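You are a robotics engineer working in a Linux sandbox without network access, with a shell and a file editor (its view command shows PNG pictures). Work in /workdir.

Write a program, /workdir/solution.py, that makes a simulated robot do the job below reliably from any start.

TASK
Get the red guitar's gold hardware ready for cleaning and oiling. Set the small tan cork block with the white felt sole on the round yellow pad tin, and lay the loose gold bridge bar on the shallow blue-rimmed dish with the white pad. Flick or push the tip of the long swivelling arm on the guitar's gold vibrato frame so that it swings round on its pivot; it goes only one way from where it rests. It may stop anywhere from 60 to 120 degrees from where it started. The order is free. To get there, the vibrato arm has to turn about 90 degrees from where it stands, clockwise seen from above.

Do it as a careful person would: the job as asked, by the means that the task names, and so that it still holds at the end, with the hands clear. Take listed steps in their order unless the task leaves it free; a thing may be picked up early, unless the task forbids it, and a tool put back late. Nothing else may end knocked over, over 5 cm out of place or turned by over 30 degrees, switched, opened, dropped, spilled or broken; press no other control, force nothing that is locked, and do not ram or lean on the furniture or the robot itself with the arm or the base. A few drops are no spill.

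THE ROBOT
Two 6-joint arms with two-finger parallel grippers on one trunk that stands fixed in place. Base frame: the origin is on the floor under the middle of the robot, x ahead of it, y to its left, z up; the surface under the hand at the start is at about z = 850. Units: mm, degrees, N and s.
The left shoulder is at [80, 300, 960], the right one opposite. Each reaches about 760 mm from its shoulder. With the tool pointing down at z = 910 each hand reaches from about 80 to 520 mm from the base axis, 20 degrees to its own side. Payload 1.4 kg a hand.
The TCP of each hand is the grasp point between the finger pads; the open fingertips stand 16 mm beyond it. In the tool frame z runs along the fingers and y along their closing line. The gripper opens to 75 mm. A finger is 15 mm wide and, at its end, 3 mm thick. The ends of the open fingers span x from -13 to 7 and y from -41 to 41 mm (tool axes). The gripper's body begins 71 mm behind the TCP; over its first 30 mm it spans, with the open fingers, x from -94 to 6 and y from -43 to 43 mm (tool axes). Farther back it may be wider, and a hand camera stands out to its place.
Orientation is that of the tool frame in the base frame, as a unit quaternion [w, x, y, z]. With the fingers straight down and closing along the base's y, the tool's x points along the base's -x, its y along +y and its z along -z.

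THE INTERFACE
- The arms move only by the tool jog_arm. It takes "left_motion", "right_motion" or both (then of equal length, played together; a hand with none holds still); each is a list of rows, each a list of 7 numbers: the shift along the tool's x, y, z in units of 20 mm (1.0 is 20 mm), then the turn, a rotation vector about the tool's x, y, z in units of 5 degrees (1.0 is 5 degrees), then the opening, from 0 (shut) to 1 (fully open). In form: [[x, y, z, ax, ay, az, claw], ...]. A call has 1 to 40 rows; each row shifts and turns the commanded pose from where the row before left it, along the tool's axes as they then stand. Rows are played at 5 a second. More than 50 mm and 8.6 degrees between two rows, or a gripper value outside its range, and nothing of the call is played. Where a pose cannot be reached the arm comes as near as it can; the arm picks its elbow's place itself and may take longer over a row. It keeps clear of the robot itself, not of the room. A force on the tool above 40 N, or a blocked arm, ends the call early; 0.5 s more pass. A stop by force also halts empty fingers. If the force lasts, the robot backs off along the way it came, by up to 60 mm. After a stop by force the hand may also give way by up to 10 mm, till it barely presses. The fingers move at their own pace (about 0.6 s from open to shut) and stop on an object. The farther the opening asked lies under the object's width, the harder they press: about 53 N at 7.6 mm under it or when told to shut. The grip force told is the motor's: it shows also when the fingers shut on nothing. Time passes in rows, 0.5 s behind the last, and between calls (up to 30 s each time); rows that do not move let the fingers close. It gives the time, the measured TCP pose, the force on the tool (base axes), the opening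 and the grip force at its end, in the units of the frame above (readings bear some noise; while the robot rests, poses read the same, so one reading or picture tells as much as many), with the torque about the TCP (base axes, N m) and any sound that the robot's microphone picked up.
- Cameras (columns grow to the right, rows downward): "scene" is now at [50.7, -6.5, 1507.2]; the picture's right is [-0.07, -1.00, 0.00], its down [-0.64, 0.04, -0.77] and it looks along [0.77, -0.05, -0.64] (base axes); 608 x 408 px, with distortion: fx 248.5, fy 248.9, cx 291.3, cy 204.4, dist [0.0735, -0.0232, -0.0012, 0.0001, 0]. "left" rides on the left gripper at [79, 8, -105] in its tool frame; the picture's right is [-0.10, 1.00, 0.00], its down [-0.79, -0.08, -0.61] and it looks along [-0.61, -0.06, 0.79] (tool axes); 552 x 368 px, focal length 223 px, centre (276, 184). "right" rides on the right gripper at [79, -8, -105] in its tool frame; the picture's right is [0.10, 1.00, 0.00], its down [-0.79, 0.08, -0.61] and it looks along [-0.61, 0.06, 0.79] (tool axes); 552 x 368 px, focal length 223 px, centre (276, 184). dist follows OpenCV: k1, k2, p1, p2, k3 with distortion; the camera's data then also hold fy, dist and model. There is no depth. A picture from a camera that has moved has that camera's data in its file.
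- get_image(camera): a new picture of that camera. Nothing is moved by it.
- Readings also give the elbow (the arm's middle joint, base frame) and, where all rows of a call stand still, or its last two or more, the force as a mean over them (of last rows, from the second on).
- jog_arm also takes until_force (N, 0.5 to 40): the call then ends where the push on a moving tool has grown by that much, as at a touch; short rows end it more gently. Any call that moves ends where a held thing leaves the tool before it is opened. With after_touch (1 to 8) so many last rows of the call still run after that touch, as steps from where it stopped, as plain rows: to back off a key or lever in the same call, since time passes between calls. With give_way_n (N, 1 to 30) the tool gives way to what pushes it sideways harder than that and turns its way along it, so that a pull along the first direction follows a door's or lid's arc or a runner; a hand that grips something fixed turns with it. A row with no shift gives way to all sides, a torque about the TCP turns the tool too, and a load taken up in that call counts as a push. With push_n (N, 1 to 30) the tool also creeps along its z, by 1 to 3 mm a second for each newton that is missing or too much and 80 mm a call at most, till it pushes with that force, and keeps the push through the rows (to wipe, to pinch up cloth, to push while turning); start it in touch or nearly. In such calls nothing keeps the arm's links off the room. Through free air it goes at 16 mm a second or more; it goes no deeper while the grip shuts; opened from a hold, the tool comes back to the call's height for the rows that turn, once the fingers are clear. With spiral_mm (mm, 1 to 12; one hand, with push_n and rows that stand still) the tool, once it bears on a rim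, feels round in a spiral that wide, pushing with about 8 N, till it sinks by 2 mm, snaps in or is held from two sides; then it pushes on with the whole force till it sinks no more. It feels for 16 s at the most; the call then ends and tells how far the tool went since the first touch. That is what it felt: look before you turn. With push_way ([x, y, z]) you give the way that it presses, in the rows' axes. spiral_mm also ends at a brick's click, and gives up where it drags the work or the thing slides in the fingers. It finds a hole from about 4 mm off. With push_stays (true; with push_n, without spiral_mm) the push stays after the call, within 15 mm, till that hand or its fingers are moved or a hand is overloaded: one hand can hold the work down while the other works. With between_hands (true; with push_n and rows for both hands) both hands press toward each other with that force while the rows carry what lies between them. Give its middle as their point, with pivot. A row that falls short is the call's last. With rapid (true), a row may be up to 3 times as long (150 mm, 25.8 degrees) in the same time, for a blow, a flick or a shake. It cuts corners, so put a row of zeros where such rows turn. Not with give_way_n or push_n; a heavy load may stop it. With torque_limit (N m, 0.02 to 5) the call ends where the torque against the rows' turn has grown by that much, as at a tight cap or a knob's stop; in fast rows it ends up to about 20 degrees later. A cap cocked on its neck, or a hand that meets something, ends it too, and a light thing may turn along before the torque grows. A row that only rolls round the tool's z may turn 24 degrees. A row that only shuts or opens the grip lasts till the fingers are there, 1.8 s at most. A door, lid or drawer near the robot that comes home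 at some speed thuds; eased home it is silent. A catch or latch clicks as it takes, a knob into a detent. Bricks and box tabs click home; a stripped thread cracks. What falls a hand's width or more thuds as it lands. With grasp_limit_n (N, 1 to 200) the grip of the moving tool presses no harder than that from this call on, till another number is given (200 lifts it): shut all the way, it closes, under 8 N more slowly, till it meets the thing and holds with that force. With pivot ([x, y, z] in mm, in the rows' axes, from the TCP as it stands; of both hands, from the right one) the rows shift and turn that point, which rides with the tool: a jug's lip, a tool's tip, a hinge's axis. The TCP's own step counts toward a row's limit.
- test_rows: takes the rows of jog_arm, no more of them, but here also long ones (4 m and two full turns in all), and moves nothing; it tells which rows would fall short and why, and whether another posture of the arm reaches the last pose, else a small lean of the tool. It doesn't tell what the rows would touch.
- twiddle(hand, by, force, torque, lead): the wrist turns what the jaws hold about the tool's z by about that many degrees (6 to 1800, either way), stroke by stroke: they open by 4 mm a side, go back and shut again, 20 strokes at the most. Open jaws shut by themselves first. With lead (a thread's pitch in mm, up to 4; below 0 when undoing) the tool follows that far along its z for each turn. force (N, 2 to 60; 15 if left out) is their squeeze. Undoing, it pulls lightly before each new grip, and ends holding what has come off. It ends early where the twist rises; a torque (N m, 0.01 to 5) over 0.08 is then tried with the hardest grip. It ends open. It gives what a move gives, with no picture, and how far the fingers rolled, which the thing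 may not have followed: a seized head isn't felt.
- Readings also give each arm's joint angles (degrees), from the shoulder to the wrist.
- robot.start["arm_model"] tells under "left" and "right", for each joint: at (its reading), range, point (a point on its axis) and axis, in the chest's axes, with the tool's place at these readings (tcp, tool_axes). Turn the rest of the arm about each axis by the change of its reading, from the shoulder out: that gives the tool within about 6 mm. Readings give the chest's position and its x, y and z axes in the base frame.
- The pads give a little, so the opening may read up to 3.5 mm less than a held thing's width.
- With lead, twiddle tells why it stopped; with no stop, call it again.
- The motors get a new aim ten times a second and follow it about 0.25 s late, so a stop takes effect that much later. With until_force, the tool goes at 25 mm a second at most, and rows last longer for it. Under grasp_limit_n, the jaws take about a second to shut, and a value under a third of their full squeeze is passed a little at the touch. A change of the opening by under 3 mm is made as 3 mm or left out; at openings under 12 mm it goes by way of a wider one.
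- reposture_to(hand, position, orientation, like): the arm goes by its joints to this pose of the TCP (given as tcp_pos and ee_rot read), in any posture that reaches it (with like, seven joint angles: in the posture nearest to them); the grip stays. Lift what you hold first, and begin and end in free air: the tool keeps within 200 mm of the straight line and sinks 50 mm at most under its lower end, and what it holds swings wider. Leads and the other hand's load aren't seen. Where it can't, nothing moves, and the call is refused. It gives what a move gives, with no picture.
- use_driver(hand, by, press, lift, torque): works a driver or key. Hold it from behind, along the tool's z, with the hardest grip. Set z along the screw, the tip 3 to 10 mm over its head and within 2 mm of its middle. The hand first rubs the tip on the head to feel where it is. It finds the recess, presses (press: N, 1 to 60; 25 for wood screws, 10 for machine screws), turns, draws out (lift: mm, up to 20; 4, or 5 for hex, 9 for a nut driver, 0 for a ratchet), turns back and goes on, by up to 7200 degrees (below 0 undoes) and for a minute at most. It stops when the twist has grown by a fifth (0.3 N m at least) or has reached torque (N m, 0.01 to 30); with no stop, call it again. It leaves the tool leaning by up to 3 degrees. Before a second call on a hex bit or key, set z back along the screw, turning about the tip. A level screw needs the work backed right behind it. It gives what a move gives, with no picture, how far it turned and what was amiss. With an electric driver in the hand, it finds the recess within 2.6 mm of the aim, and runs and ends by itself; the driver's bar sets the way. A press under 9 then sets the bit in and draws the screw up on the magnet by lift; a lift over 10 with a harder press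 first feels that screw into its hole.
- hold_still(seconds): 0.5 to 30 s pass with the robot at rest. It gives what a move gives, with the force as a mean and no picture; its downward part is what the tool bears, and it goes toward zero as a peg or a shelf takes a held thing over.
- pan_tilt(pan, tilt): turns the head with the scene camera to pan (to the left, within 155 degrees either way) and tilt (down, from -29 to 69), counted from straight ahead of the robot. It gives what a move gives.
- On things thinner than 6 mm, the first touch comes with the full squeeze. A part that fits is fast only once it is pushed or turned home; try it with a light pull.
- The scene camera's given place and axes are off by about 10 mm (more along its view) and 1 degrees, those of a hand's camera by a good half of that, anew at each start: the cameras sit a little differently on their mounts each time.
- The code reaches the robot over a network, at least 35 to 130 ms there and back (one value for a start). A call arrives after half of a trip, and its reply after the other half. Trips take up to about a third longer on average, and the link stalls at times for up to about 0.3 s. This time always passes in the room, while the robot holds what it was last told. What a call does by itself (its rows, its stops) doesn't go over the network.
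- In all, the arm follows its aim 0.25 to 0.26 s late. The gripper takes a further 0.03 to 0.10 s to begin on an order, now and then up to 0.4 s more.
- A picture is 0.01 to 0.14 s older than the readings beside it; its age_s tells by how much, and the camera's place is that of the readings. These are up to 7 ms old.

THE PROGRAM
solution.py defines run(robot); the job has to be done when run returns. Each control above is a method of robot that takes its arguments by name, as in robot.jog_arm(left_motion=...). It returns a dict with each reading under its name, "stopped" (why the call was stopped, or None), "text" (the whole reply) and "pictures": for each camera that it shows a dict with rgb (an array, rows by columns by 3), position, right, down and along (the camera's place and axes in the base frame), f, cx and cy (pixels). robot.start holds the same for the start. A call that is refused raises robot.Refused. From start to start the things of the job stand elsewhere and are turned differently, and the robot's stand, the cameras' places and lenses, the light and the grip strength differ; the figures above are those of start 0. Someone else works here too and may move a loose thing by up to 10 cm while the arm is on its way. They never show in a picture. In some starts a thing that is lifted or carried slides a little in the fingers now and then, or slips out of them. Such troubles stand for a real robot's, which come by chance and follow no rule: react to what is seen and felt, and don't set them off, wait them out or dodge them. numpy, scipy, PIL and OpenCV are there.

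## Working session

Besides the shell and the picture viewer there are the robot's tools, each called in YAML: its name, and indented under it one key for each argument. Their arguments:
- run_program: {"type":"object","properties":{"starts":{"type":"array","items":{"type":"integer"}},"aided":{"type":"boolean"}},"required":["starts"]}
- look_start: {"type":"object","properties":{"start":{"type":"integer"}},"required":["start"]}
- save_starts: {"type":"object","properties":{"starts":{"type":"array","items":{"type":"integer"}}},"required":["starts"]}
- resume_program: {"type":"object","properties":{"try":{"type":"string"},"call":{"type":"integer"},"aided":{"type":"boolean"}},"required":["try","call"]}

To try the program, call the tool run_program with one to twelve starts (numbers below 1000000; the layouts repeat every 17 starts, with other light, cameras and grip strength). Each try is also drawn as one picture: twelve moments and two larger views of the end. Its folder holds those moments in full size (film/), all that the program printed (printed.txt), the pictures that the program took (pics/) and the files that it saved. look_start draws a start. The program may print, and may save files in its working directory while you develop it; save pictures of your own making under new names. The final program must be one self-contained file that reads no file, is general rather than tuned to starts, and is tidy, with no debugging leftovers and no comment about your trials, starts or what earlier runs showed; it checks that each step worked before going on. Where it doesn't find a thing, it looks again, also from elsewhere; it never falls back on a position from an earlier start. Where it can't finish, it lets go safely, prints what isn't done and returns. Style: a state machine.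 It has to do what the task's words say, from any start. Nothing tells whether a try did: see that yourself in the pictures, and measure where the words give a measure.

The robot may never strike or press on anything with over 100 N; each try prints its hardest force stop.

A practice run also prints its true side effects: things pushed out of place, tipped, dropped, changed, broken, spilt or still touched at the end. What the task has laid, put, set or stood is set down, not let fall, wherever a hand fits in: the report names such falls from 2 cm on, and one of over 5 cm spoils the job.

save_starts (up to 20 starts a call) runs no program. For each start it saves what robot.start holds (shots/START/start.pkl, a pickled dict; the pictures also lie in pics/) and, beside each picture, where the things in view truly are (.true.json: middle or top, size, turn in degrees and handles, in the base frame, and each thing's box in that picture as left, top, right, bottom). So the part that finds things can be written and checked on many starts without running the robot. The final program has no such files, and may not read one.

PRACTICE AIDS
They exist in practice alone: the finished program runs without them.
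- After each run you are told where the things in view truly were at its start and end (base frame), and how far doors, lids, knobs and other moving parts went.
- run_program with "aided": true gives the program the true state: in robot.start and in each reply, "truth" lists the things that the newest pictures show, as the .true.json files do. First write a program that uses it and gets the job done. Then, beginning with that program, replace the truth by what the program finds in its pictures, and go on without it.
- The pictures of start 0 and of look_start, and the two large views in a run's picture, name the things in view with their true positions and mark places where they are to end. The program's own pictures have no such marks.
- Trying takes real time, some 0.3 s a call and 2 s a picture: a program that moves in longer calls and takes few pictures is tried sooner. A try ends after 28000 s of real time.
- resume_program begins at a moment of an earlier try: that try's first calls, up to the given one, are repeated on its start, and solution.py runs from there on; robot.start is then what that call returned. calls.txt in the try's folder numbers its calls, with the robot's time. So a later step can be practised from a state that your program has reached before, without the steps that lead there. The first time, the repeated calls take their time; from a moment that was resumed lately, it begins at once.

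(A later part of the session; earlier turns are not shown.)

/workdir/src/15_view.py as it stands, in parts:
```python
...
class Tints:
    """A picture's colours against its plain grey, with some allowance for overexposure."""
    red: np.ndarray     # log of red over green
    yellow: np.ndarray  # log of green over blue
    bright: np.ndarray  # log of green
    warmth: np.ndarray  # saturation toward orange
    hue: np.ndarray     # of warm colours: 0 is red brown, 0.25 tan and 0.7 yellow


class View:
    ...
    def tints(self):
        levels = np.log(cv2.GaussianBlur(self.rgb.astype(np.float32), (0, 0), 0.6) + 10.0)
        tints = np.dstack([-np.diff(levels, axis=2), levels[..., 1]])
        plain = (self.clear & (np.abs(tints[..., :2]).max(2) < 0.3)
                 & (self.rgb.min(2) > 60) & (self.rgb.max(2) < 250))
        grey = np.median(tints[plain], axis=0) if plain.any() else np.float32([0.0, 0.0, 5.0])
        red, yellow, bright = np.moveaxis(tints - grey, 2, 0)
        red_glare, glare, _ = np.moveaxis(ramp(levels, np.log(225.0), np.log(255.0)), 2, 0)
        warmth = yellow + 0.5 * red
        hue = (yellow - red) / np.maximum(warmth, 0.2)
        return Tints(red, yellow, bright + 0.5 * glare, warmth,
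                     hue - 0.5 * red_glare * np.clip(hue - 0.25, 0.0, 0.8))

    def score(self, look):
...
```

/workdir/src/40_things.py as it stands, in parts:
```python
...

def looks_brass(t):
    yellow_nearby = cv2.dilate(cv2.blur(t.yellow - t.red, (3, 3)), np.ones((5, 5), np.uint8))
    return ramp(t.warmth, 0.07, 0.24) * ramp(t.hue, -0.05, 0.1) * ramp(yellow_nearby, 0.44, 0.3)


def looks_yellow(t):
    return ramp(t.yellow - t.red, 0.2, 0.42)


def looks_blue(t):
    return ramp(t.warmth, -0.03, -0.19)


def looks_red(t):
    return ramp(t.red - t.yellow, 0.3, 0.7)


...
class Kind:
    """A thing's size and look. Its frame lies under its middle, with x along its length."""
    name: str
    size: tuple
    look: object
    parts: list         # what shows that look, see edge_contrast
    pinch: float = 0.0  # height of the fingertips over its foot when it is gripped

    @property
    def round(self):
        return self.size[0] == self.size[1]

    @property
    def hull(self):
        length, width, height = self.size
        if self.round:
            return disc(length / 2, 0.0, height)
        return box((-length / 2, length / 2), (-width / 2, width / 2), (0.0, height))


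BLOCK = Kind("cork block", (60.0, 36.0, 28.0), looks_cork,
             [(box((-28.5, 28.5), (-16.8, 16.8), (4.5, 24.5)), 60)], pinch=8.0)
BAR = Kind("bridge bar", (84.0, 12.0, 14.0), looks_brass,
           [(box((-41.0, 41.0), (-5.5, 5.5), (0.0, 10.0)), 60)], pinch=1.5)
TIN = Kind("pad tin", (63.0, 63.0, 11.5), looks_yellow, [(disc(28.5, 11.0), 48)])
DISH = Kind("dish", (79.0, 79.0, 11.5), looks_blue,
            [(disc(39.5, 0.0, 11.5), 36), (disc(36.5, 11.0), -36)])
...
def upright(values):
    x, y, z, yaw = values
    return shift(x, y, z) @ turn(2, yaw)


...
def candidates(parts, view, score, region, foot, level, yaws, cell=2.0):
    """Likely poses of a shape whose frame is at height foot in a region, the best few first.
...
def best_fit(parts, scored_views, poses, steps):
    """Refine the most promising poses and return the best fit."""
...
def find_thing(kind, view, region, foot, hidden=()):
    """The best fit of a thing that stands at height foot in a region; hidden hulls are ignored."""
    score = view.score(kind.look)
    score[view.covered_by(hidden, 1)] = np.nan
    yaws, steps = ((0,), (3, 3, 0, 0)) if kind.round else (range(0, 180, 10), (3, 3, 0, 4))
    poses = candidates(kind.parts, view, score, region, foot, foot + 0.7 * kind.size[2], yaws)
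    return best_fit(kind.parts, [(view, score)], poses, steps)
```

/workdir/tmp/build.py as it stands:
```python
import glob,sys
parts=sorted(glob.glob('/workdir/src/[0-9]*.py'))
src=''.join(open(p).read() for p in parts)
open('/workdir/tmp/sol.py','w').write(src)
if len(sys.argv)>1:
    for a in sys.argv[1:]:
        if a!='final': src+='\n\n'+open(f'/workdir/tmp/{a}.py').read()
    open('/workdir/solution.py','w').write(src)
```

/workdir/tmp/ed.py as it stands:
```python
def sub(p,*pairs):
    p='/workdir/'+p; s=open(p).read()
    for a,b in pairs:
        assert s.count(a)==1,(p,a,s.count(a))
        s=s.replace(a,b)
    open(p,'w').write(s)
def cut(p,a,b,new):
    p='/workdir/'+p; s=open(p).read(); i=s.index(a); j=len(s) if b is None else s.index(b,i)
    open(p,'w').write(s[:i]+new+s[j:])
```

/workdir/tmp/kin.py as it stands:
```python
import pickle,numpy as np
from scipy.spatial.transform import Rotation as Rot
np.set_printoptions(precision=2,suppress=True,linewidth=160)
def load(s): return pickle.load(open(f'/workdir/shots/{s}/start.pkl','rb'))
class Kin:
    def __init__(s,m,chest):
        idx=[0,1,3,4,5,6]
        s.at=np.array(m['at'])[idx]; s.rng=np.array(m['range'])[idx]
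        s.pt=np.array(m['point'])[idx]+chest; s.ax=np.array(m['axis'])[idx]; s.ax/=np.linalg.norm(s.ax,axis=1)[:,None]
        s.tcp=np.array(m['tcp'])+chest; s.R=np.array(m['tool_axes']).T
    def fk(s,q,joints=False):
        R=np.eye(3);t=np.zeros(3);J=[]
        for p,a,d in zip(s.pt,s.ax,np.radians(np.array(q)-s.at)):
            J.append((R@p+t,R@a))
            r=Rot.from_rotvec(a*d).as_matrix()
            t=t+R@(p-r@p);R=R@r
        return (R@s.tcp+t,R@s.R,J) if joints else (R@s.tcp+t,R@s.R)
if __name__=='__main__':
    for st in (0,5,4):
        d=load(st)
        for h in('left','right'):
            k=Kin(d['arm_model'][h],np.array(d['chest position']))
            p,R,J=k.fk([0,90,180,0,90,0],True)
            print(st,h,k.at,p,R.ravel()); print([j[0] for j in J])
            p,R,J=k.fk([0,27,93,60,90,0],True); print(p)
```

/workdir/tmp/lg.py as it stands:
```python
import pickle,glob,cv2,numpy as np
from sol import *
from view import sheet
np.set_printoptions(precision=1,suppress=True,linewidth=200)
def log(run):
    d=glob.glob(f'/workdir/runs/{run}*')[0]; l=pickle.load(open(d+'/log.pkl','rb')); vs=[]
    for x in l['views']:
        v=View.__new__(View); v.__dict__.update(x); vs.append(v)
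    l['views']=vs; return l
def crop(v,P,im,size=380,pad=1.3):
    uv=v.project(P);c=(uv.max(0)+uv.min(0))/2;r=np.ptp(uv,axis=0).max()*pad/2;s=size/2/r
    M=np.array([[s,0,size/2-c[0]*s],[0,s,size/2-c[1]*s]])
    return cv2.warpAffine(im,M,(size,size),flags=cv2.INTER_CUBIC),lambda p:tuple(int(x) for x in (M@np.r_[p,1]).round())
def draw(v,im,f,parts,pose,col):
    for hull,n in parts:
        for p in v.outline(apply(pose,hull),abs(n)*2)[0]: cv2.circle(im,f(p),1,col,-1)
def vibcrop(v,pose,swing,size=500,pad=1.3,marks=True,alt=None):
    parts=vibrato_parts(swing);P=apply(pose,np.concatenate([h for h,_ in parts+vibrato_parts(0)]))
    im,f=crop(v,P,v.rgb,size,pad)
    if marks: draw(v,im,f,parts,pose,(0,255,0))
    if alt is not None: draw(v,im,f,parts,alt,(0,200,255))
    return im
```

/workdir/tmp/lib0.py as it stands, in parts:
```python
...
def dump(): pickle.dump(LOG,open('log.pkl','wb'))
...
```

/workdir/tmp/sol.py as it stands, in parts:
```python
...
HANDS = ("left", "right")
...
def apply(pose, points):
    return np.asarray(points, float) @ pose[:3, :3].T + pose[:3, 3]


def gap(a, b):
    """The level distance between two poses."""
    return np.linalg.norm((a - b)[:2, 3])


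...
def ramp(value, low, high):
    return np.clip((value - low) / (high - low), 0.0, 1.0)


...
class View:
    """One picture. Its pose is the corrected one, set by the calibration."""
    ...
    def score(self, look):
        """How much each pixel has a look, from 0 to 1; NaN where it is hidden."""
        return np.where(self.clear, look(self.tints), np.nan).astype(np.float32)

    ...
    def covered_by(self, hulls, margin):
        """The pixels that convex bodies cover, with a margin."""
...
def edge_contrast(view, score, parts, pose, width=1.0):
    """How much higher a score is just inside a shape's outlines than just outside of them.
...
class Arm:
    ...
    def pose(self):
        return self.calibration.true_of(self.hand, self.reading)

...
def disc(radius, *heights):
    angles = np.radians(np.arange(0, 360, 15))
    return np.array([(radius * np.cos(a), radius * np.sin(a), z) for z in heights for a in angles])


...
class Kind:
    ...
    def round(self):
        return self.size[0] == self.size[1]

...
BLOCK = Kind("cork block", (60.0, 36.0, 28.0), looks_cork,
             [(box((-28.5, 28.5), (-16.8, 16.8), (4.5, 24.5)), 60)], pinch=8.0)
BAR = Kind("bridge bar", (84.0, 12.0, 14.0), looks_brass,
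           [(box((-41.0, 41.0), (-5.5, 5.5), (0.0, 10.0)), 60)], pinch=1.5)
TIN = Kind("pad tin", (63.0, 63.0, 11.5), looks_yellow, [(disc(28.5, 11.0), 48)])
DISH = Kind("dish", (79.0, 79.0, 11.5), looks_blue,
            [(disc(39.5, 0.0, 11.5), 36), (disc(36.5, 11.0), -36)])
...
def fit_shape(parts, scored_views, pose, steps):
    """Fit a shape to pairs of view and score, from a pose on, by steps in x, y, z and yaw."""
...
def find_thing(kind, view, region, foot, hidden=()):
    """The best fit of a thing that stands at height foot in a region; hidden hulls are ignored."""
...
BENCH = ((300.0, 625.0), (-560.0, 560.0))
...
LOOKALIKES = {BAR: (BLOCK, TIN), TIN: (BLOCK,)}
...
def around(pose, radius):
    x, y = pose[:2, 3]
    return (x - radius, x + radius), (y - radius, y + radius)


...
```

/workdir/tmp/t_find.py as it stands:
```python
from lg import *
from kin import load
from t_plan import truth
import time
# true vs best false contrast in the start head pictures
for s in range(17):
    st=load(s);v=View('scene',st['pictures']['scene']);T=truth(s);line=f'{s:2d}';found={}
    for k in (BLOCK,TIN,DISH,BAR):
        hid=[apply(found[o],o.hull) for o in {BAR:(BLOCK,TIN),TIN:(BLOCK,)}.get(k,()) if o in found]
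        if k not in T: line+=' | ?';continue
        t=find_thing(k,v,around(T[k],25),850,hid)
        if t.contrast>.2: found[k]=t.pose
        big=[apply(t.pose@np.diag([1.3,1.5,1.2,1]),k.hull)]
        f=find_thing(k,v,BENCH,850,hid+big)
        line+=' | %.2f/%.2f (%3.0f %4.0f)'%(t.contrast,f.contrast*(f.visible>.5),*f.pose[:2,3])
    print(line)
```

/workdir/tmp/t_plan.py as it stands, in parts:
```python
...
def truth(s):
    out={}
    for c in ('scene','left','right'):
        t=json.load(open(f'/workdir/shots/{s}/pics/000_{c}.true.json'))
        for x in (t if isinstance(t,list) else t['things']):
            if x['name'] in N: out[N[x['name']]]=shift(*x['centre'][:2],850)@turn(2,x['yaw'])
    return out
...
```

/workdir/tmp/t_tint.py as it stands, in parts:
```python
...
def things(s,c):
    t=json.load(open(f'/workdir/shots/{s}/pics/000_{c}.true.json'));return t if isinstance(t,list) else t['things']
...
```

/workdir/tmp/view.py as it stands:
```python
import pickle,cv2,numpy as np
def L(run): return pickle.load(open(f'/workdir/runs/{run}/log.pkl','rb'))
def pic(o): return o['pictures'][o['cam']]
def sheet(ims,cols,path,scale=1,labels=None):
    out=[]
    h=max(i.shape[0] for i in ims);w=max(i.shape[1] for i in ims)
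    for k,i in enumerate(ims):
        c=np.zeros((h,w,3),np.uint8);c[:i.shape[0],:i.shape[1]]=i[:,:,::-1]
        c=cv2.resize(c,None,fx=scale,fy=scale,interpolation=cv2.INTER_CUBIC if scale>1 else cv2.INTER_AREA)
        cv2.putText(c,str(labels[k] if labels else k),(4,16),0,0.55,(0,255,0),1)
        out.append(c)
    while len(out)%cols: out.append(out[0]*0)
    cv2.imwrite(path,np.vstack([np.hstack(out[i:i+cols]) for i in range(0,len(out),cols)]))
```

```bash
cd /workdir/tmp; sed -i 's/for s in range(17):/for s in list(range(17))+list(range(100,140)):/; s/line=f.{s:2d}./line=f"{s:3d} {s%17:2d}"/; s/    print(line)/    f=find_vibrato(v,GUITAR_AREA,0); print(line,"| %.2f"%f.contrast,f.pose[:2,3].round(),round(heading(f.pose[:,0])))/' t_find.py; time python3 t_find.py | sed 's/ \+/ /g'
```

```text
 0 0 | 0.93/0.31 (615 209) | 0.37/0.13 (615 210) | 0.32/0.02 (556 -336) | 0.85/0.35 (630 211) | 0.33 [892. 23.] -115
 1 1 | 0.94/0.23 (510 13) | 0.84/0.07 (613 274) | 0.22/0.06 (307 -269) | 0.67/0.50 (622 285) | 0.32 [865. 96.] -114
 2 2 | 0.91/0.25 (596 175) | 0.23/0.13 (602 174) | 0.36/0.05 (322 -536) | 0.72/0.28 (611 182) | 0.33 [856. -12.] -115
 3 3 | 0.91/0.29 (536 149) | 0.67/0.15 (622 308) | 0.35/0.05 (311 -281) | 0.88/0.21 (440 58) | 0.31 [902. 123.] -113
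 4 4 | 0.91/0.25 (539 -180) | 0.86/0.03 (432 115) | 0.18/0.04 (329 -230) | 0.63/0.27 (442 150) | 0.27 [906. 217.] -113
 5 5 | 0.93/0.37 (608 202) | 0.85/0.11 (605 203) | 0.33/0.03 (300 -353) | 0.85/0.43 (619 204) | 0.33 [881. 19.] -113
 6 6 | 0.77/0.30 (580 200) | 0.00/0.12 (589 198) | 0.41/0.04 (302 -334) | 0.81/0.35 (599 193) | 0.44 [846. 20.] -112
 7 7 | 0.85/0.32 (618 185) | 0.78/0.11 (619 184) | 0.34/0.01 (509 -458) | 0.91/0.37 (633 188) | 0.37 [893. -7.] -116
 8 8 | 0.88/0.36 (369 148) | 0.90/0.25 (643 -178) | 0.23/0.06 (621 -468) | 0.81/0.42 (594 -222) | 0.37 [816. 205.] -112
 9 9 | 0.92/0.20 (357 138) | 0.85/0.06 (399 149) | 0.32/0.06 (302 -211) | 0.18/0.22 (399 124) | 0.35 [849. 237.] -111
 10 10 | 0.87/0.23 (468 52) | 0.39/0.13 (564 209) | 0.26/0.02 (338 510) | 0.67/0.29 (604 -338) | 0.33 [814. 26.] -113
 11 11 | 0.93/0.31 (512 17) | 0.59/0.15 (589 304) | 0.36/0.02 (298 -531) | 0.90/0.42 (618 -322) | 0.40 [856. 115.] -115
 12 12 | 0.92/0.22 (442 109) | 0.80/0.08 (392 -21) | 0.21/0.05 (436 -489) | 0.68/0.50 (604 263) | 0.34 [854. 73.] -113
 13 13 | 0.90/0.32 (460 -20) | 0.76/0.16 (613 193) | 0.36/0.04 (602 424) | 0.81/0.19 (627 196) | 0.37 [879. 8.] -113
 14 14 | 0.93/0.26 (608 296) | 0.87/0.07 (618 332) | 0.14/0.05 (321 -227) | 0.83/0.60 (628 301) | 0.32 [876. 110.] -114
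 15 15 | 0.90/0.29 (466 -84) | 0.90/0.04 (411 136) | 0.12/0.03 (305 -223) | 0.70/0.25 (415 150) | 0.32 [853. 212.] -111
 16 16 | 0.89/0.30 (591 302) | 0.40/0.09 (585 307) | 0.21/0.11 (626 -474) | 0.85/0.45 (604 309) | 0.33 [853. 118.] -114
100 15 | 0.92/0.29 (425 300) | 0.88/0.06 (380 159) | 0.11/0.03 (305 -182) | 0.80/0.37 (625 -185) | 0.35 [837. 216.] -112
101 16 | 0.87/0.35 (584 285) | 0.32/0.02 (592 281) | 0.21/0.04 (303 -296) | 0.64/0.55 (597 293) | 0.31 [842. 111.] -111
102 0 | 0.90/0.43 (606 203) | 0.41/0.08 (418 -50) | 0.33/0.03 (302 -320) | 0.72/0.46 (619 208) | 0.35 [869. 20.] -114
103 1 | 0.93/0.21 (579 283) | 0.90/0.04 (584 280) | 0.16/0.04 (300 -250) | 0.57/0.54 (590 291) | 0.31 [826. 106.] -114
104 2 | 0.92/0.30 (453 -47) | 0.42/0.14 (606 194) | 0.28/0.04 (370 480) | 0.83/0.25 (620 196) | 0.38 [869. 4.] -115
105 3 | 0.93/0.34 (556 266) | 0.89/0.24 (640 -263) | 0.39/0.01 (472 -431) | 0.54/0.41 (580 271) | 0.38 [810. 87.] -113
106 4 | 0.93/0.20 (486 176) | 0.81/0.07 (397 151) | 0.19/0.04 (359 -560) | 0.59/0.20 (418 155) | 0.28 [875. 216.] -111
107 5 | 0.92/0.33 (592 197) | 0.84/0.14 (598 194) | 0.30/0.03 (310 -306) | 0.80/0.35 (628 -420) | 0.38 [851. 19.] -112
108 6 | 0.66/0.22 (570 195) | 0.00/0.13 (588 189) | 0.33/0.04 (494 -396) | 0.66/0.33 (594 199) | 0.35 [827. 22.] -112
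109 7 | 0.89/0.37 (597 169) | 0.84/0.12 (597 169) | 0.34/0.05 (298 -355) | 0.88/0.35 (609 166) | 0.39 [868. -17.] -114
110 8 | 0.93/0.36 (363 134) | 0.92/0.04 (384 125) | 0.18/0.03 (615 -560) | 0.77/0.44 (389 139) | 0.34 [832. 188.] -113
111 9 | 0.90/0.21 (416 136) | 0.91/0.02 (415 157) | 0.27/0.04 (475 -336) | 0.15/0.27 (429 141) | 0.27 [866. 234.] -111
112 10 | 0.84/0.43 (625 187) | 0.38/0.05 (626 185) | 0.30/0.02 (513 -464) | 0.34/0.48 (639 193) | 0.32 [911. -1.] -115
113 11 | 0.92/0.33 (594 294) | 0.68/0.07 (596 293) | 0.28/0.04 (300 -283) | 0.75/0.51 (606 303) | 0.32 [856. 120.] -112
114 12 | 0.92/0.25 (601 292) | 0.82/0.07 (600 295) | 0.18/0.03 (479 -443) | 0.73/0.55 (612 297) | 0.32 [870. 107.] -114
115 13 | 0.89/0.25 (589 181) | 0.75/0.11 (596 176) | 0.34/0.08 (300 -352) | 0.68/0.37 (603 187) | 0.36 [849. 5.] -113
116 14 | 0.93/0.36 (601 304) | 0.91/0.04 (604 303) | 0.15/0.12 (298 -260) | 0.75/0.60 (610 310) | 0.28 [859. 124.] -112
117 15 | 0.92/0.28 (469 -98) | 0.83/0.05 (427 139) | 0.12/0.04 (526 -447) | 0.55/0.23 (440 130) | 0.29 [889. 219.] -112
118 16 | 0.89/0.40 (574 281) | 0.42/0.05 (579 278) | 0.26/0.02 (469 -429) | 0.83/0.49 (586 289) | 0.36 [825. 108.] -111
119 0 | 0.94/0.35 (598 192) | 0.31/0.08 (600 190) | 0.33/0.06 (299 -347) | 0.62/0.52 (610 198) | 0.36 [861. 12.] -113
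120 1 | 0.92/0.38 (580 308) | 0.88/0.08 (584 306) | 0.27/0.01 (306 -278) | 0.50/0.50 (593 313) | 0.38 [849. 132.] -112
121 2 | 0.85/0.21 (457 -39) | 0.30/0.09 (608 192) | 0.26/0.06 (517 -412) | 0.58/0.43 (619 200) | 0.30 [864. 19.] -111
122 3 | 0.93/0.41 (621 277) | 0.91/0.02 (620 313) | 0.21/0.03 (298 -278) | 0.54/0.59 (631 280) | 0.31 [882. 91.] -116
123 4 | 0.86/0.27 (432 166) | 0.87/0.08 (399 136) | 0.19/0.00 (321 -539) | 0.80/0.29 (608 -234) | 0.32 [836. 207.] -112
124 5 | 0.92/0.39 (596 206) | 0.90/0.06 (599 204) | 0.26/0.03 (306 -322) | 0.51/0.50 (608 212) | 0.37 [849. 22.] -115
125 6 | 0.72/0.29 (594 179) | 0.00/0.03 (615 170) | 0.25/0.06 (307 -340) | 0.57/0.53 (616 183) | 0.32 [865. -4.] -113
126 7 | 0.91/0.24 (607 194) | 0.88/0.13 (608 198) | 0.27/0.04 (518 -414) | 0.76/0.26 (621 198) | 0.41 [866. 15.] -115
127 8 | 0.93/0.33 (376 150) | 0.92/0.03 (399 135) | 0.14/0.06 (296 -222) | 0.65/0.00 (396 158) | 0.29 [833. 215.] -111
128 9 | 0.88/0.20 (382 148) | 0.83/0.06 (415 140) | 0.38/0.04 (451 -439) | 0.19/0.22 (424 149) | 0.37 [867. 215.] -113
129 10 | 0.92/0.29 (501 1) | 0.36/0.17 (609 188) | 0.42/0.05 (308 -342) | 0.89/0.22 (629 189) | 0.40 [881. 3.] -112
130 11 | 0.90/0.26 (518 25) | 0.67/0.12 (580 279) | 0.31/0.03 (300 -317) | 0.75/0.37 (588 289) | 0.34 [822. 104.] -114
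131 12 | 0.92/0.23 (593 301) | 0.86/0.08 (402 21) | 0.15/0.09 (300 -254) | 0.69/0.56 (614 304) | 0.31 [865. 120.] -114
132 13 | 0.93/0.20 (596 190) | 0.83/0.09 (600 149) | 0.22/0.06 (367 -535) | 0.55/0.43 (613 187) | 0.35 [867. 13.] -112
133 14 | 0.94/0.41 (584 301) | 0.90/0.06 (399 41) | 0.26/0.05 (305 -272) | 0.78/0.57 (595 306) | 0.33 [844. 120.] -114
134 15 | 0.91/0.23 (435 283) | 0.79/0.10 (400 105) | 0.18/0.04 (507 -444) | 0.56/0.34 (634 -240) | 0.38 [863. 205.] -113
135 16 | 0.83/0.22 (593 289) | 0.39/0.10 (593 290) | 0.25/0.14 (623 -456) | 0.78/0.45 (613 374) | 0.32 [837. 108.] -114
136 0 | 0.93/0.30 (581 175) | 0.44/0.13 (584 175) | 0.37/0.02 (490 -440) | 0.65/0.32 (591 172) | 0.40 [838. -6.] -113
137 1 | 0.95/0.38 (612 309) | 0.88/0.06 (621 307) | 0.24/0.03 (501 -426) | 0.70/0.63 (631 310) | 0.34 [890. 125.] -114
138 2 | 0.88/0.42 (606 192) | 0.39/0.07 (607 192) | 0.32/0.05 (305 -311) | 0.74/0.49 (617 195) | 0.35 [869. 6.] -115
139 3 | 0.93/0.38 (613 301) | 0.89/0.09 (422 45) | 0.36/0.04 (300 -272) | 0.76/0.46 (622 301) | 0.34 [873. 122.] -113
real	2m2.706s
user	2m2.608s
sys	0m0.360s
```

```bash
cd /workdir/tmp; cat > hd.py <<'E'
from lg import *
from kin import load
from t_plan import truth
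ALL=list(range(17))+list(range(100,140))
def cache():
    import os
    if os.path.exists('hd.pkl'): return pickle.load(open('hd.pkl','rb'))
    D={}
    for s in ALL:
        st=load(s);v=View('scene',st['pictures']['scene']);T=truth(s);found={};false={}
        for k in (BLOCK,TIN,DISH,BAR):
            if k not in T: continue
            hid=[apply(found[o.name],o.hull) for o in {BAR:(BLOCK,TIN),TIN:(BLOCK,)}.get(k,()) if o.name in found]
            t=find_thing(k,v,around(T[k],25),850,hid); found[k.name]=t.pose
            if k is BAR: false=find_thing(k,v,BENCH,850,hid+[apply(t.pose@np.diag([1.3,1.5,1.2,1]),k.hull)]).pose
        D[s]=(st['pictures']['scene'],found,false)
    pickle.dump(D,open('hd.pkl','wb')); return D
def g(s): return cv2.cvtColor((np.clip(np.nan_to_num(s,nan=0.2),0,1)*255).astype(np.uint8),cv2.COLOR_GRAY2RGB)
if __name__=='__main__':
    D=cache(); ims=[];lab=[]
    for s in (103,105,112,117,120,122,124,125,132,137):
        p,found,false=D[s]; v=View('scene',p)
        for P in (found[BAR.name],false):
            for im in (v.rgb,g(v.score(looks_brass))):
                ims.append(crop(v,apply(P,disc(50,0)),im,160,1.1)[0]); lab.append(s)
    sheet(ims,8,'o.png',labels=lab)
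E
python3 hd.py
```

```text
(no output)
```

View /workdir/tmp/o.png

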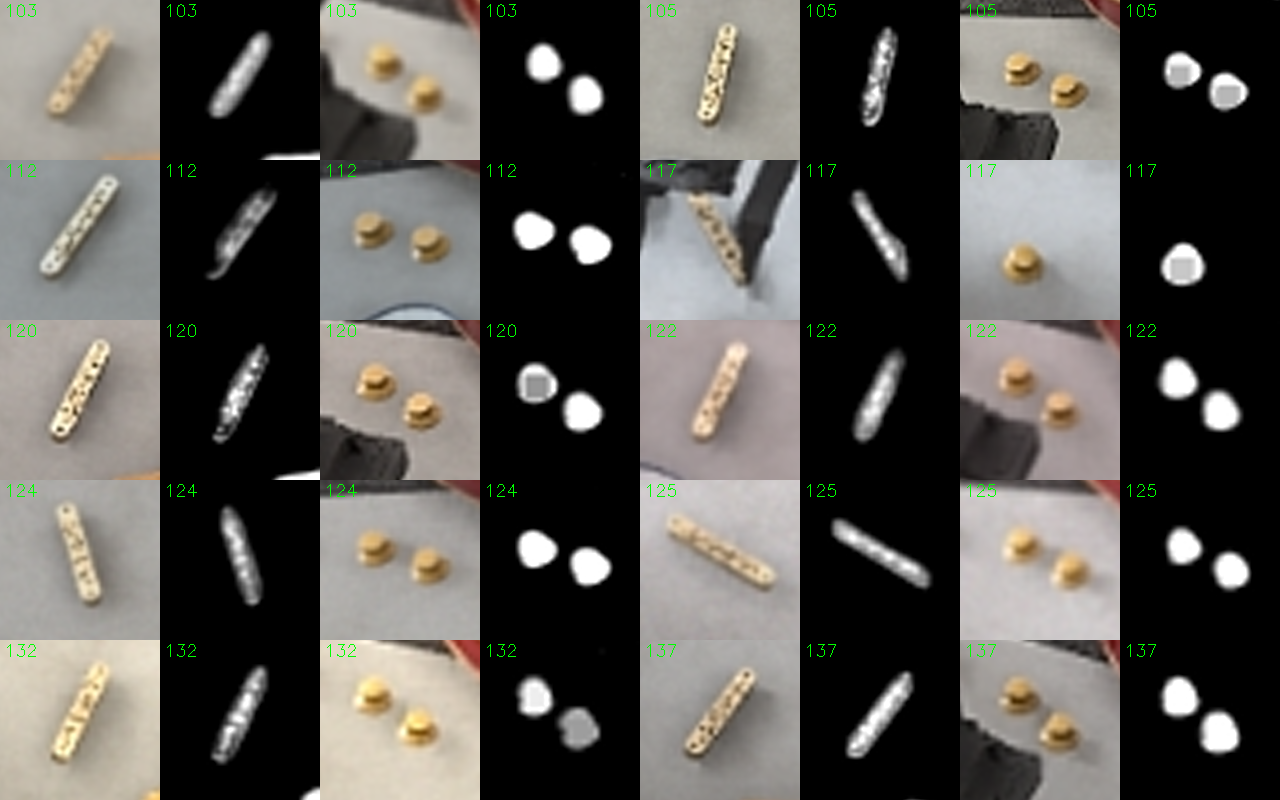

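```bash
cd /workdir/tmp; cat > t_bar.py <<'E'
from hd import *
D=cache()
V={s:View('scene',D[s][0]) for s in D}
OCC={9,111,128}
def mk(lo,hi,y0=0.44,y1=0.3,shine=0,h0=-0.05,h1=0.1):
    def look(t):
        yn = cv2.dilate(cv2.blur(t.yellow - t.red, (3, 3)), np.ones((5, 5), np.uint8))
        b= ramp(t.warmth, lo, hi) * ramp(t.hue, h0, h1) * ramp(yn, y0, y1)
        return b
    return look
def stats(c):
    c=c[np.isfinite(c)]
    if len(c)<10: return np.zeros(4)
    sm=np.convolve(np.r_[c[-1],c,c[0]],np.ones(3)/3,'valid')
    srt=np.sort(sm)
    return np.array([c.mean(),c.mean()-0.7*sm.std(),srt[:len(c)//3].mean(),srt[:len(c)//2].mean()])
for name,look in [('cur',mk(.07,.24)),('.05-.16',mk(.05,.16)),('.04-.13',mk(.04,.13)),('.05-.16 y',mk(.05,.16,.4,.26)),('.05-.16 noy',mk(.05,.16,9,8))]:
    R=[]
    for s in D:
        if s in OCC: continue
        v=V[s];_,found,false=D[s];sc=v.score(look);sc[v.covered_by([apply(found[o.name],o.hull) for o in (BLOCK,TIN)],1)]=np.nan
        r=[]
        for P in (found[BAR.name],false):
            f=fit_shape(BAR.parts,[(v,sc)],P,(3,3,0,4)); r.append(stats(edge_contrast(v,sc,BAR.parts,f.pose,1.3))*f.visible**.5)
        R.append(r)
    R=np.array(R)
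    print(name)
    for j,n in enumerate(('mean','m-sd','low3','low2')):
        print('   ',n,'true',np.sort(R[:,0,j])[:5].round(2).tolist(),'false',np.sort(R[:,1,j])[-4:].round(2).tolist(),'margin',np.sort(R[:,0,j]-R[:,1,j])[:4].round(2).tolist())
E
time python3 t_bar.py
```

```text
cur
    mean true [0.34, 0.5, 0.51, 0.54, 0.54] false [0.59, 0.6, 0.6, 0.63] margin [-0.13, -0.05, 0.0, 0.01]
    m-sd true [0.23, 0.34, 0.38, 0.4, 0.41] false [0.43, 0.44, 0.45, 0.49] margin [-0.04, -0.01, 0.05, 0.11]
    low3 true [0.14, 0.15, 0.3, 0.31, 0.34] false [0.33, 0.33, 0.36, 0.41] margin [-0.06, 0.06, 0.07, 0.1]
    low2 true [0.2, 0.32, 0.35, 0.37, 0.38] false [0.4, 0.41, 0.43, 0.48] margin [-0.06, 0.03, 0.06, 0.11]
.05-.16
    mean true [0.63, 0.69, 0.72, 0.76, 0.76] false [0.62, 0.63, 0.64, 0.65] margin [0.14, 0.17, 0.22, 0.22]
    m-sd true [0.48, 0.48, 0.58, 0.64, 0.69] false [0.49, 0.49, 0.5, 0.54] margin [0.18, 0.21, 0.23, 0.29]
    low3 true [0.31, 0.38, 0.5, 0.54, 0.6] false [0.38, 0.42, 0.43, 0.47] margin [0.2, 0.22, 0.28, 0.33]
    low2 true [0.45, 0.48, 0.55, 0.61, 0.67] false [0.46, 0.47, 0.48, 0.52] margin [0.19, 0.25, 0.29, 0.32]
.04-.13
    mean true [0.58, 0.7, 0.71, 0.74, 0.75] false [0.62, 0.62, 0.64, 0.66] margin [0.1, 0.15, 0.19, 0.2]
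    m-sd true [0.34, 0.5, 0.51, 0.59, 0.67] false [0.47, 0.5, 0.52, 0.53] margin [0.07, 0.19, 0.22, 0.27]
    low3 true [0.14, 0.34, 0.34, 0.52, 0.61] false [0.39, 0.44, 0.44, 0.45] margin [0.04, 0.19, 0.24, 0.3]
    low2 true [0.27, 0.47, 0.51, 0.57, 0.65] false [0.44, 0.49, 0.5, 0.51] margin [0.05, 0.19, 0.28, 0.3]
.05-.16 y
    mean true [0.63, 0.69, 0.72, 0.76, 0.76] false [0.57, 0.6, 0.62, 0.65] margin [0.17, 0.18, 0.22, 0.22]
    m-sd true [0.48, 0.48, 0.58, 0.64, 0.69] false [0.43, 0.45, 0.46, 0.54] margin [0.21, 0.23, 0.23, 0.3]
    low3 true [0.31, 0.38, 0.5, 0.54, 0.6] false [0.34, 0.35, 0.35, 0.47] margin [0.22, 0.26, 0.28, 0.34]
    low2 true [0.45, 0.48, 0.55, 0.61, 0.67] false [0.4, 0.41, 0.45, 0.52] margin [0.25, 0.25, 0.29, 0.32]
.05-.16 noy
    mean true [0.63, 0.69, 0.72, 0.76, 0.76] false [0.63, 0.63, 0.64, 0.65] margin [0.14, 0.17, 0.2, 0.22]
    m-sd true [0.48, 0.48, 0.58, 0.64, 0.69] false [0.49, 0.5, 0.5, 0.54] margin [0.18, 0.21, 0.23, 0.29]
    low3 true [0.31, 0.38, 0.5, 0.54, 0.6] false [0.38, 0.42, 0.43, 0.47] margin [0.2, 0.22, 0.28, 0.33]
    low2 true [0.45, 0.48, 0.55, 0.61, 0.67] false [0.46, 0.48, 0.48, 0.52] margin [0.19, 0.25, 0.29, 0.32]
real	0m9.541s
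user	0m9.475s
sys	0m0.264s
```

```bash
cd /workdir/tmp; cat > v2.py <<'E'
from hd import *
D=cache(); ims=[];lab=[]
for s in (15,100,116,117,127,131,103,110,2,129):
    p,found,false=D[s]; v=View('scene',p); t=v.tints
    P=found[DISH.name]
    for im in (v.rgb,g(v.score(looks_blue)),g(0.5-t.warmth*2.5),g(0.5+t.bright*0.7)):
        ims.append(crop(v,apply(P,disc(50,0)),im,160,1.1)[0]); lab.append(s)
sheet(ims,8,'o.png',labels=lab)
E
python3 v2.py
```

```text
(no output)
```

View /workdir/tmp/o.png

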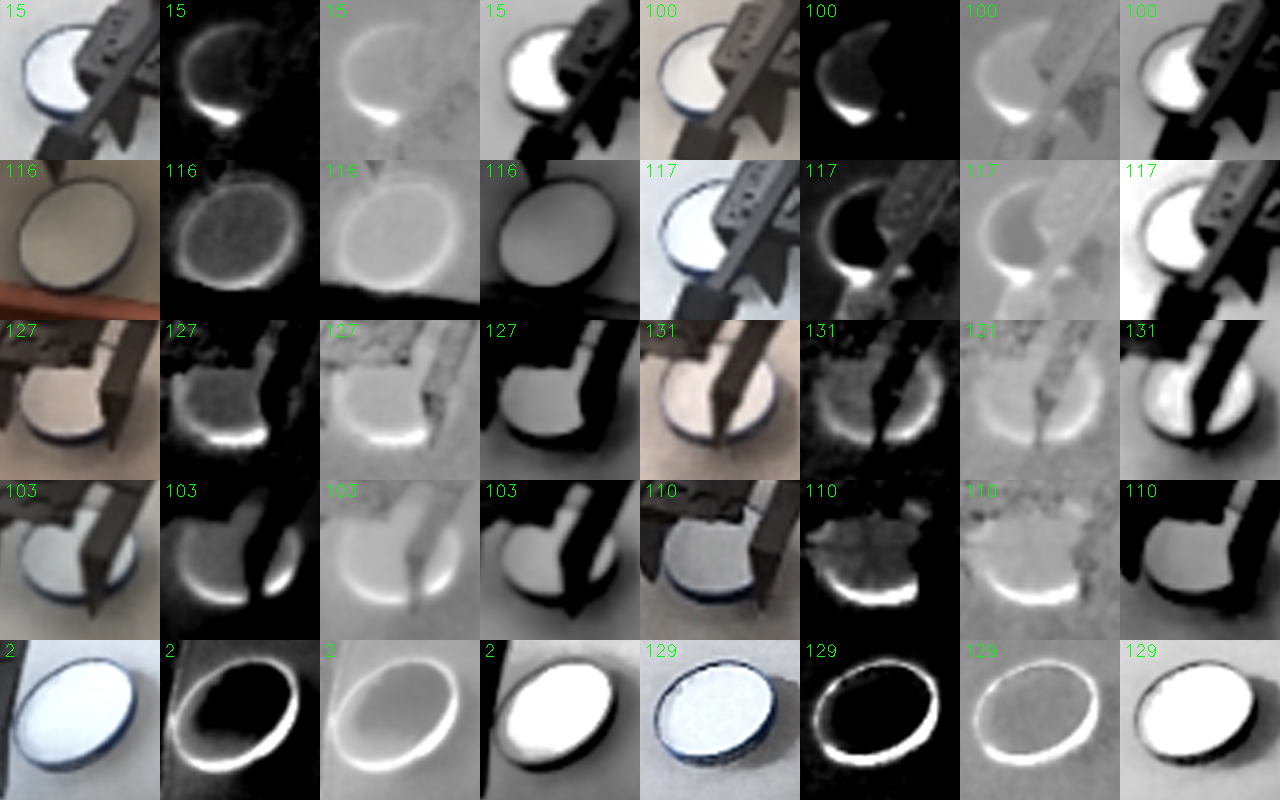

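```bash
cd /workdir/tmp; cat > t_d.py <<'E'
from hd import *
import dataclasses,sys
D=cache()
def blue2(t):
    darker = cv2.dilate(t.bright, np.ones((7, 7), np.uint8)) - t.bright
    return ramp(t.warmth, -0.01, -0.13) * ramp(darker, 0.05, 0.4)
def brass2(t):
    return ramp(t.warmth, 0.05, 0.16) * ramp(t.hue, -0.05, 0.1)
def brass3(t):
    b=brass2(t)
    return b-0.6*cv2.morphologyEx(b,cv2.MORPH_OPEN,cv2.getStructuringElement(cv2.MORPH_ELLIPSE,(7,7)))
def test(K,look,skip=()):
    k=dataclasses.replace(K,look=look);R=[]
    for s in D:
        if s in skip: continue
        p,found,_=D[s]; v=View('scene',p)
        hid=[apply(found[o.name],o.hull) for o in (BLOCK,TIN)] if K is BAR else []
        t=find_thing(k,v,around(found[K.name],10),850,hid)
        f=find_thing(k,v,BENCH,850,hid+[apply(t.pose@np.diag([1.3,1.5,1.2,1]),k.hull)])
        R.append((s,t.merit,f.merit,*f.pose[:2,3],gap(t.pose,found[K.name])))
    R=np.array(R)
    print(K.name,look.__name__,'shift max %.1f'%R[:,5].max())
    print('  true',[(int(r[0]),round(float(r[1]),2)) for r in R[np.argsort(R[:,1])][:9]])
    print('  false',[(int(r[0]),round(float(r[2]),2),int(r[3]),int(r[4])) for r in R[np.argsort(-R[:,2])][:5]])
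    print('  margin',[(int(r[0]),round(float(r[1]-r[2]),2)) for r in R[np.argsort(R[:,1]-R[:,2])][:5]])
if sys.argv[1]=='d': test(DISH,blue2)
else: test(BAR,brass2,(9,111,128)); test(BAR,brass3,(9,111,128))
E
(OMP_NUM_THREADS=1 python3 t_d.py d > d1.txt &) ; OMP_NUM_THREADS=1 python3 t_d.py b; cat d1.txt
```

```text
bridge bar brass2 shift max 14.0
  true [(112, 0.63), (102, 0.69), (134, 0.73), (8, 0.75), (120, 0.76), (124, 0.77), (122, 0.79), (105, 0.8), (115, 0.8)]
  false [(116, 0.65, 610, 309), (137, 0.64, 631, 309), (14, 0.64, 626, 298), (131, 0.63, 614, 304), (122, 0.62, 631, 280)]
  margin [(112, 0.13), (122, 0.17), (132, 0.2), (102, 0.22), (8, 0.22)]
bridge bar brass3 shift max 14.1
  true [(102, 0.3), (118, 0.4), (138, 0.42), (6, 0.45), (112, 0.46), (109, 0.46), (8, 0.47), (7, 0.52), (11, 0.52)]
  false [(14, 0.52, 628, 299), (131, 0.5, 613, 303), (16, 0.49, 627, -290), (124, 0.48, 620, -369), (1, 0.48, 619, 279)]
  margin [(118, 0.02), (102, 0.06), (11, 0.09), (8, 0.12), (16, 0.14)]
dish blue2 shift max 3.5
  true [(100, 0.16), (117, 0.18), (15, 0.18), (106, 0.21), (101, 0.23), (4, 0.24), (14, 0.24), (16, 0.25), (103, 0.25)]
  false [(116, 0.19, 296, -259), (16, 0.18, 625, -473), (2, 0.17, 317, -537), (108, 0.13, 354, -509), (1, 0.12, 297, -271)]
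  margin [(16, 0.07), (116, 0.07), (117, 0.11), (1, 0.14), (106, 0.14)]
```

```bash
cd /workdir/tmp; cat > e2.py <<'E'
from ed import *
cut('src/40_things.py','def looks_brass','def looks_yellow','''def looks_brass(t):
    """Pale gold, and streaks of glare on it."""
    brass = ramp(t.warmth, 0.05, 0.16) * ramp(t.hue, -0.05, 0.1)
    streak = cv2.morphologyEx(t.bright, cv2.MORPH_TOPHAT, t.patch)
    glare = ramp(streak, 0.1, 0.3) * ramp(t.bright, 0.1, 0.35)
    return np.maximum(brass, glare * cv2.dilate(cv2.blur(brass, (3, 3)), t.patch))


''')
cut('src/40_things.py','def looks_blue','def looks_red','''def looks_blue(t):
    darker = cv2.dilate(t.bright, t.patch) - t.bright
    return ramp(t.warmth, -0.01, -0.13) * ramp(darker, 0.05, 0.4)


''')
sub('src/15_view.py',
("""    hue: np.ndarray     # of warm colours: 0 is red brown, 0.25 tan and 0.7 yellow
""","""    hue: np.ndarray     # of warm colours: 0 is red brown, 0.25 tan and 0.7 yellow
    patch: np.ndarray   # a square of pixels that spans about 20 mm at the working distance
"""),
("""np.clip(hue - 0.25, 0.0, 0.8))
""","""np.clip(hue - 0.25, 0.0, 0.8),
                     np.ones((31, 31) if self.camera in HANDS else (7, 7), np.uint8))
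"""))
E
python3 e2.py; python3 build.py; sed -i 's/^else: test.*/else: test(BAR,looks_brass,(9,111,128))/' t_d.py; (OMP_NUM_THREADS=1 python3 t_d.py b > d1.txt &)
cat > t_logs.py <<'E'
# re-run the finder on logged views with the present looks
from lg import *
import re,sys,collections
KN={k.name:k for k in (BLOCK,BAR,TIN,DISH)}
R=collections.defaultdict(list)
for d in sorted(glob.glob('/workdir/runs/0*_start*/log.txt')):
    run=d.split('/')[-2]
    if run<sys.argv[1]: continue
    l=log(run); cur=None; best={}
    for line in open(d):
        if line.startswith('  view'): cur=int(line.split()[1])
        m=re.match(r'  find ([a-z ]+) \[(.*)\] (\S+) c (\S+) v (\S+)',line)
        if m and m[1] in sys.argv[2:]:
            P=upright((*map(float,m[2].split()),float(m[3]))); c=float(m[4])*(1.25 if P[2,3]>851 else 1)
            if c>best.get((cur,m[1]),(0.17,))[0]: best[cur,m[1]]=(c,P,float(m[4]))
    for (i,n),(_,P,c) in best.items():
        v=l['views'][i];k=KN[n]
        hid=[apply(v.things[o.name],o.hull) for o in LOOKALIKES.get(k,()) if o.name in v.things]
        if v.state=='PLACE' and v.camera!='scene':
            pass
        f=find_thing(k,v,around(P,10),P[2,3],hid)
        R[n,v.camera=='scene',P[2,3]>851].append((round(float(f.contrast),2),c,round(float(gap(f.pose,P)),1),run[1:3]+'_'+run[9:],i))
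for key,r in R.items():
    r.sort(); print(key,len(r),'median %.2f'%r[len(r)//2][0],'shift',sorted(x[2] for x in r)[-4:]); print('   ',r[:6])
E
OMP_NUM_THREADS=1 python3 t_logs.py 009 'bridge bar' dish; sleep 15; cat d1.txt
```

```text
bridge bar looks_brass shift max 14.0
  true [(102, 0.69), (112, 0.71), (134, 0.73), (8, 0.75), (124, 0.77), (115, 0.8), (103, 0.8), (117, 0.82), (120, 0.82)]
  false [(116, 0.65, 610, 309), (137, 0.64, 631, 309), (122, 0.62, 631, 280), (114, 0.59, 611, 295), (132, 0.59, 614, 190)]
  margin [(134, 0.21), (8, 0.21), (112, 0.22), (102, 0.22), (122, 0.24)]Traceback (most recent call last):
  File "/workdir/tmp/t_logs.py", line 17, in <module>
    v=l['views'][i];k=KN[n]
      ~~~~~~~~~~^^^
IndexError: list index out of range
```

```bash
cd /workdir/tmp; sed -i "s#d=glob.glob(f'/workdir/runs/{run}\*')\[0\]#d=sorted(glob.glob(f'/workdir/runs/{run}*'))[0]#" lg.py; OMP_NUM_THREADS=1 python3 t_logs.py 009 'bridge bar' dish
```

```text
('bridge bar', True, np.False_) 42 median 0.88 shift [1.0, 1.0, 1.1, 1.4]
    [(0.75, 0.82, 1.0, '09_8', 20), (0.78, 0.83, 0.7, '09_8', 15), (0.83, 0.57, 0.7, '10_4', 28), (0.83, 0.58, 0.6, '10_4', 15), (0.85, 0.81, 0.3, '11_5', 26), (0.86, 0.81, 0.1, '11_5', 34)]
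('dish', True, np.False_) 42 median 0.43 shift [1.1, 1.2, 1.3, 1.5]
    [(0.37, 0.28, 0.4, '10_2', 33), (0.37, 0.28, 0.5, '11_2', 34), (0.37, 0.28, 0.7, '11_2', 26), (0.37, 0.29, 0.7, '10_2', 15), (0.37, 0.29, 0.8, '10_2', 25), (0.38, 0.29, 0.1, '11_5', 26)]
('bridge bar', False, np.False_) 41 median 0.60 shift [2.5, 2.6, 2.7, 26.2]
    [(0.4, 0.36, 26.2, '12_7', 30), (0.51, 0.62, 1.3, '10_2', 42), (0.52, 0.57, 0.7, '11_2', 36), (0.52, 0.59, 0.6, '10_2', 43), (0.52, 0.59, 1.4, '11_5', 35), (0.52, 0.61, 1.0, '11_1', 29)]
('dish', False, np.False_) 14 median 0.49 shift [0.4, 0.5, 0.5, 0.9]
    [(0.42, 0.53, 0.2, '12_7', 41), (0.43, 0.53, 0.9, '10_4', 31), (0.44, 0.44, 0.2, '09_8', 23), (0.44, 0.47, 0.1, '12_9', 26), (0.44, 0.48, 0.4, '09_3', 23), (0.46, 0.47, 0.5, '12_6', 28)]
('bridge bar', True, np.True_) 27 median 0.79 shift [2.4, 2.7, 2.7, 3.0]
    [(0.49, 0.49, 3.0, '12_10', 36), (0.52, 0.5, 2.4, '12_10', 40), (0.6, 0.65, 1.7, '11_2', 38), (0.6, 0.66, 1.6, '11_2', 42), (0.63, 0.8, 2.7, '11_11', 32), (0.63, 0.8, 2.7, '11_11', 37)]
```

```bash
cd /workdir/tmp; cat > v3.py <<'E'
from hd import *
ims=[];lab=[]
for run,i in (('012_start10',36),('011_start2',38),('011_start11',32),('012_start6',29)):
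    l=log(run); v=l['views'][i]; t=v.tints
    P=v.things['dish']
    for im in (v.rgb,g(v.score(looks_brass)),g(0.3+t.warmth*2.5),g(0.5+t.hue*0.7)):
        ims.append(crop(v,apply(P,disc(50,0)),im,160,1.1)[0]); lab.append(run[4:])
    print(run,v.camera,v.state)
sheet(ims,8,'o.png',labels=lab)
E
python3 v3.py
```

```text
012_start10 scene SURVEY
011_start2 scene SURVEY
011_start11 scene SURVEY
012_start6 scene SURVEY
```

View /workdir/tmp/o.png

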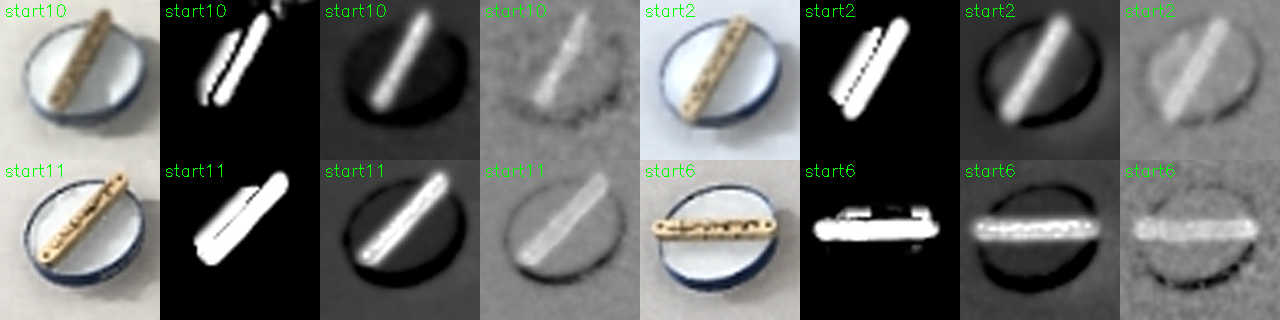

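```bash
cd /workdir/tmp; cat > e3.py <<'E'
from ed import *
cut('src/40_things.py','def looks_brass','def looks_yellow','''def looks_brass(t):
    return ramp(t.warmth, 0.06, 0.18) * ramp(t.hue, -0.05, 0.1)


def looks_glaring_brass(t):
    """Brass together with the streaks of glare that touch it."""
    brass, streak = looks_brass(t), cv2.morphologyEx(t.bright, cv2.MORPH_TOPHAT, t.patch)
    glare = ramp(streak, 0.1, 0.3) * ramp(t.bright, 0.1, 0.35)
    return np.maximum(brass, glare * cv2.dilate(cv2.blur(brass, (3, 3)), t.patch))


''')
sub('src/40_things.py',
 ("    look: object\n    parts: list         # what shows that look, see edge_contrast","    looks: list\n    parts: list         # what shows these looks, see edge_contrast"),
 ("28.0), looks_cork,","28.0), [looks_cork],"),("14.0), looks_brass,","14.0), [looks_brass, looks_glaring_brass],"),
 ("11.5), looks_yellow,","11.5), [looks_yellow],"),("11.5), looks_blue,","11.5), [looks_blue],"),
 ("size and look.","size and looks."))
cut('src/40_things.py','    score = view.score(kind.look)',None,'''    yaws, steps = ((0,), (3, 3, 0, 0)) if kind.round else (range(0, 180, 10), (3, 3, 0, 4))
    fits = []
    for look in kind.looks:
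        score = view.score(look)
        score[view.covered_by(hidden, 1)] = np.nan
        poses = candidates(kind.parts, view, score, region, foot, foot + 0.7 * kind.size[2], yaws)
        fits.append(best_fit(kind.parts, [(view, score)], poses, steps))
    return max(fits, key=lambda fit: fit.merit)
''')
E
python3 e3.py; python3 build.py; sed -i 's/k=dataclasses.replace(K,look=look)/k=K/' t_d.py;  (OMP_NUM_THREADS=1 python3 t_d.py b > d1.txt &); OMP_NUM_THREADS=1 python3 t_logs.py 009 'bridge bar'; sleep 60; cat d1.txt
```

```text
('bridge bar', True, np.False_) 42 median 0.88 shift [0.8, 0.9, 1.1, 1.2]
    [(0.78, 0.57, 0.7, '10_4', 28), (0.79, 0.58, 0.4, '10_4', 15), (0.8, 0.82, 1.1, '09_8', 20), (0.81, 0.83, 0.8, '09_8', 15), (0.84, 0.65, 1.2, '12_10', 30), (0.84, 0.66, 0.8, '12_10', 20)]
('bridge bar', False, np.False_) 41 median 0.63 shift [2.5, 2.6, 2.7, 9.7]
    [(0.37, 0.36, 9.7, '12_7', 30), (0.52, 0.59, 1.2, '11_5', 35), (0.53, 0.57, 0.4, '11_2', 36), (0.53, 0.59, 0.5, '10_2', 43), (0.53, 0.61, 0.9, '11_1', 29), (0.54, 0.59, 1.1, '11_11', 29)]
('bridge bar', True, np.True_) 27 median 0.87 shift [1.5, 1.9, 1.9, 2.7]
    [(0.68, 0.49, 0.6, '12_10', 36), (0.7, 0.5, 2.7, '12_10', 40), (0.84, 0.65, 0.2, '10_4', 32), (0.84, 0.65, 0.3, '10_4', 36), (0.84, 0.65, 1.9, '11_2', 38), (0.84, 0.66, 0.5, '10_2', 45)]
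bridge bar looks_brass shift max 14.0
  true [(112, 0.64), (134, 0.69), (124, 0.74), (102, 0.75), (103, 0.78), (120, 0.79), (121, 0.79), (117, 0.79), (8, 0.79)]
  false [(137, 0.64, 630, 309), (116, 0.64, 610, 309), (14, 0.63, 626, 299), (131, 0.62, 614, 304), (122, 0.61, 631, 280)]
  margin [(112, 0.14), (134, 0.19), (103, 0.21), (124, 0.22), (122, 0.22)]
```

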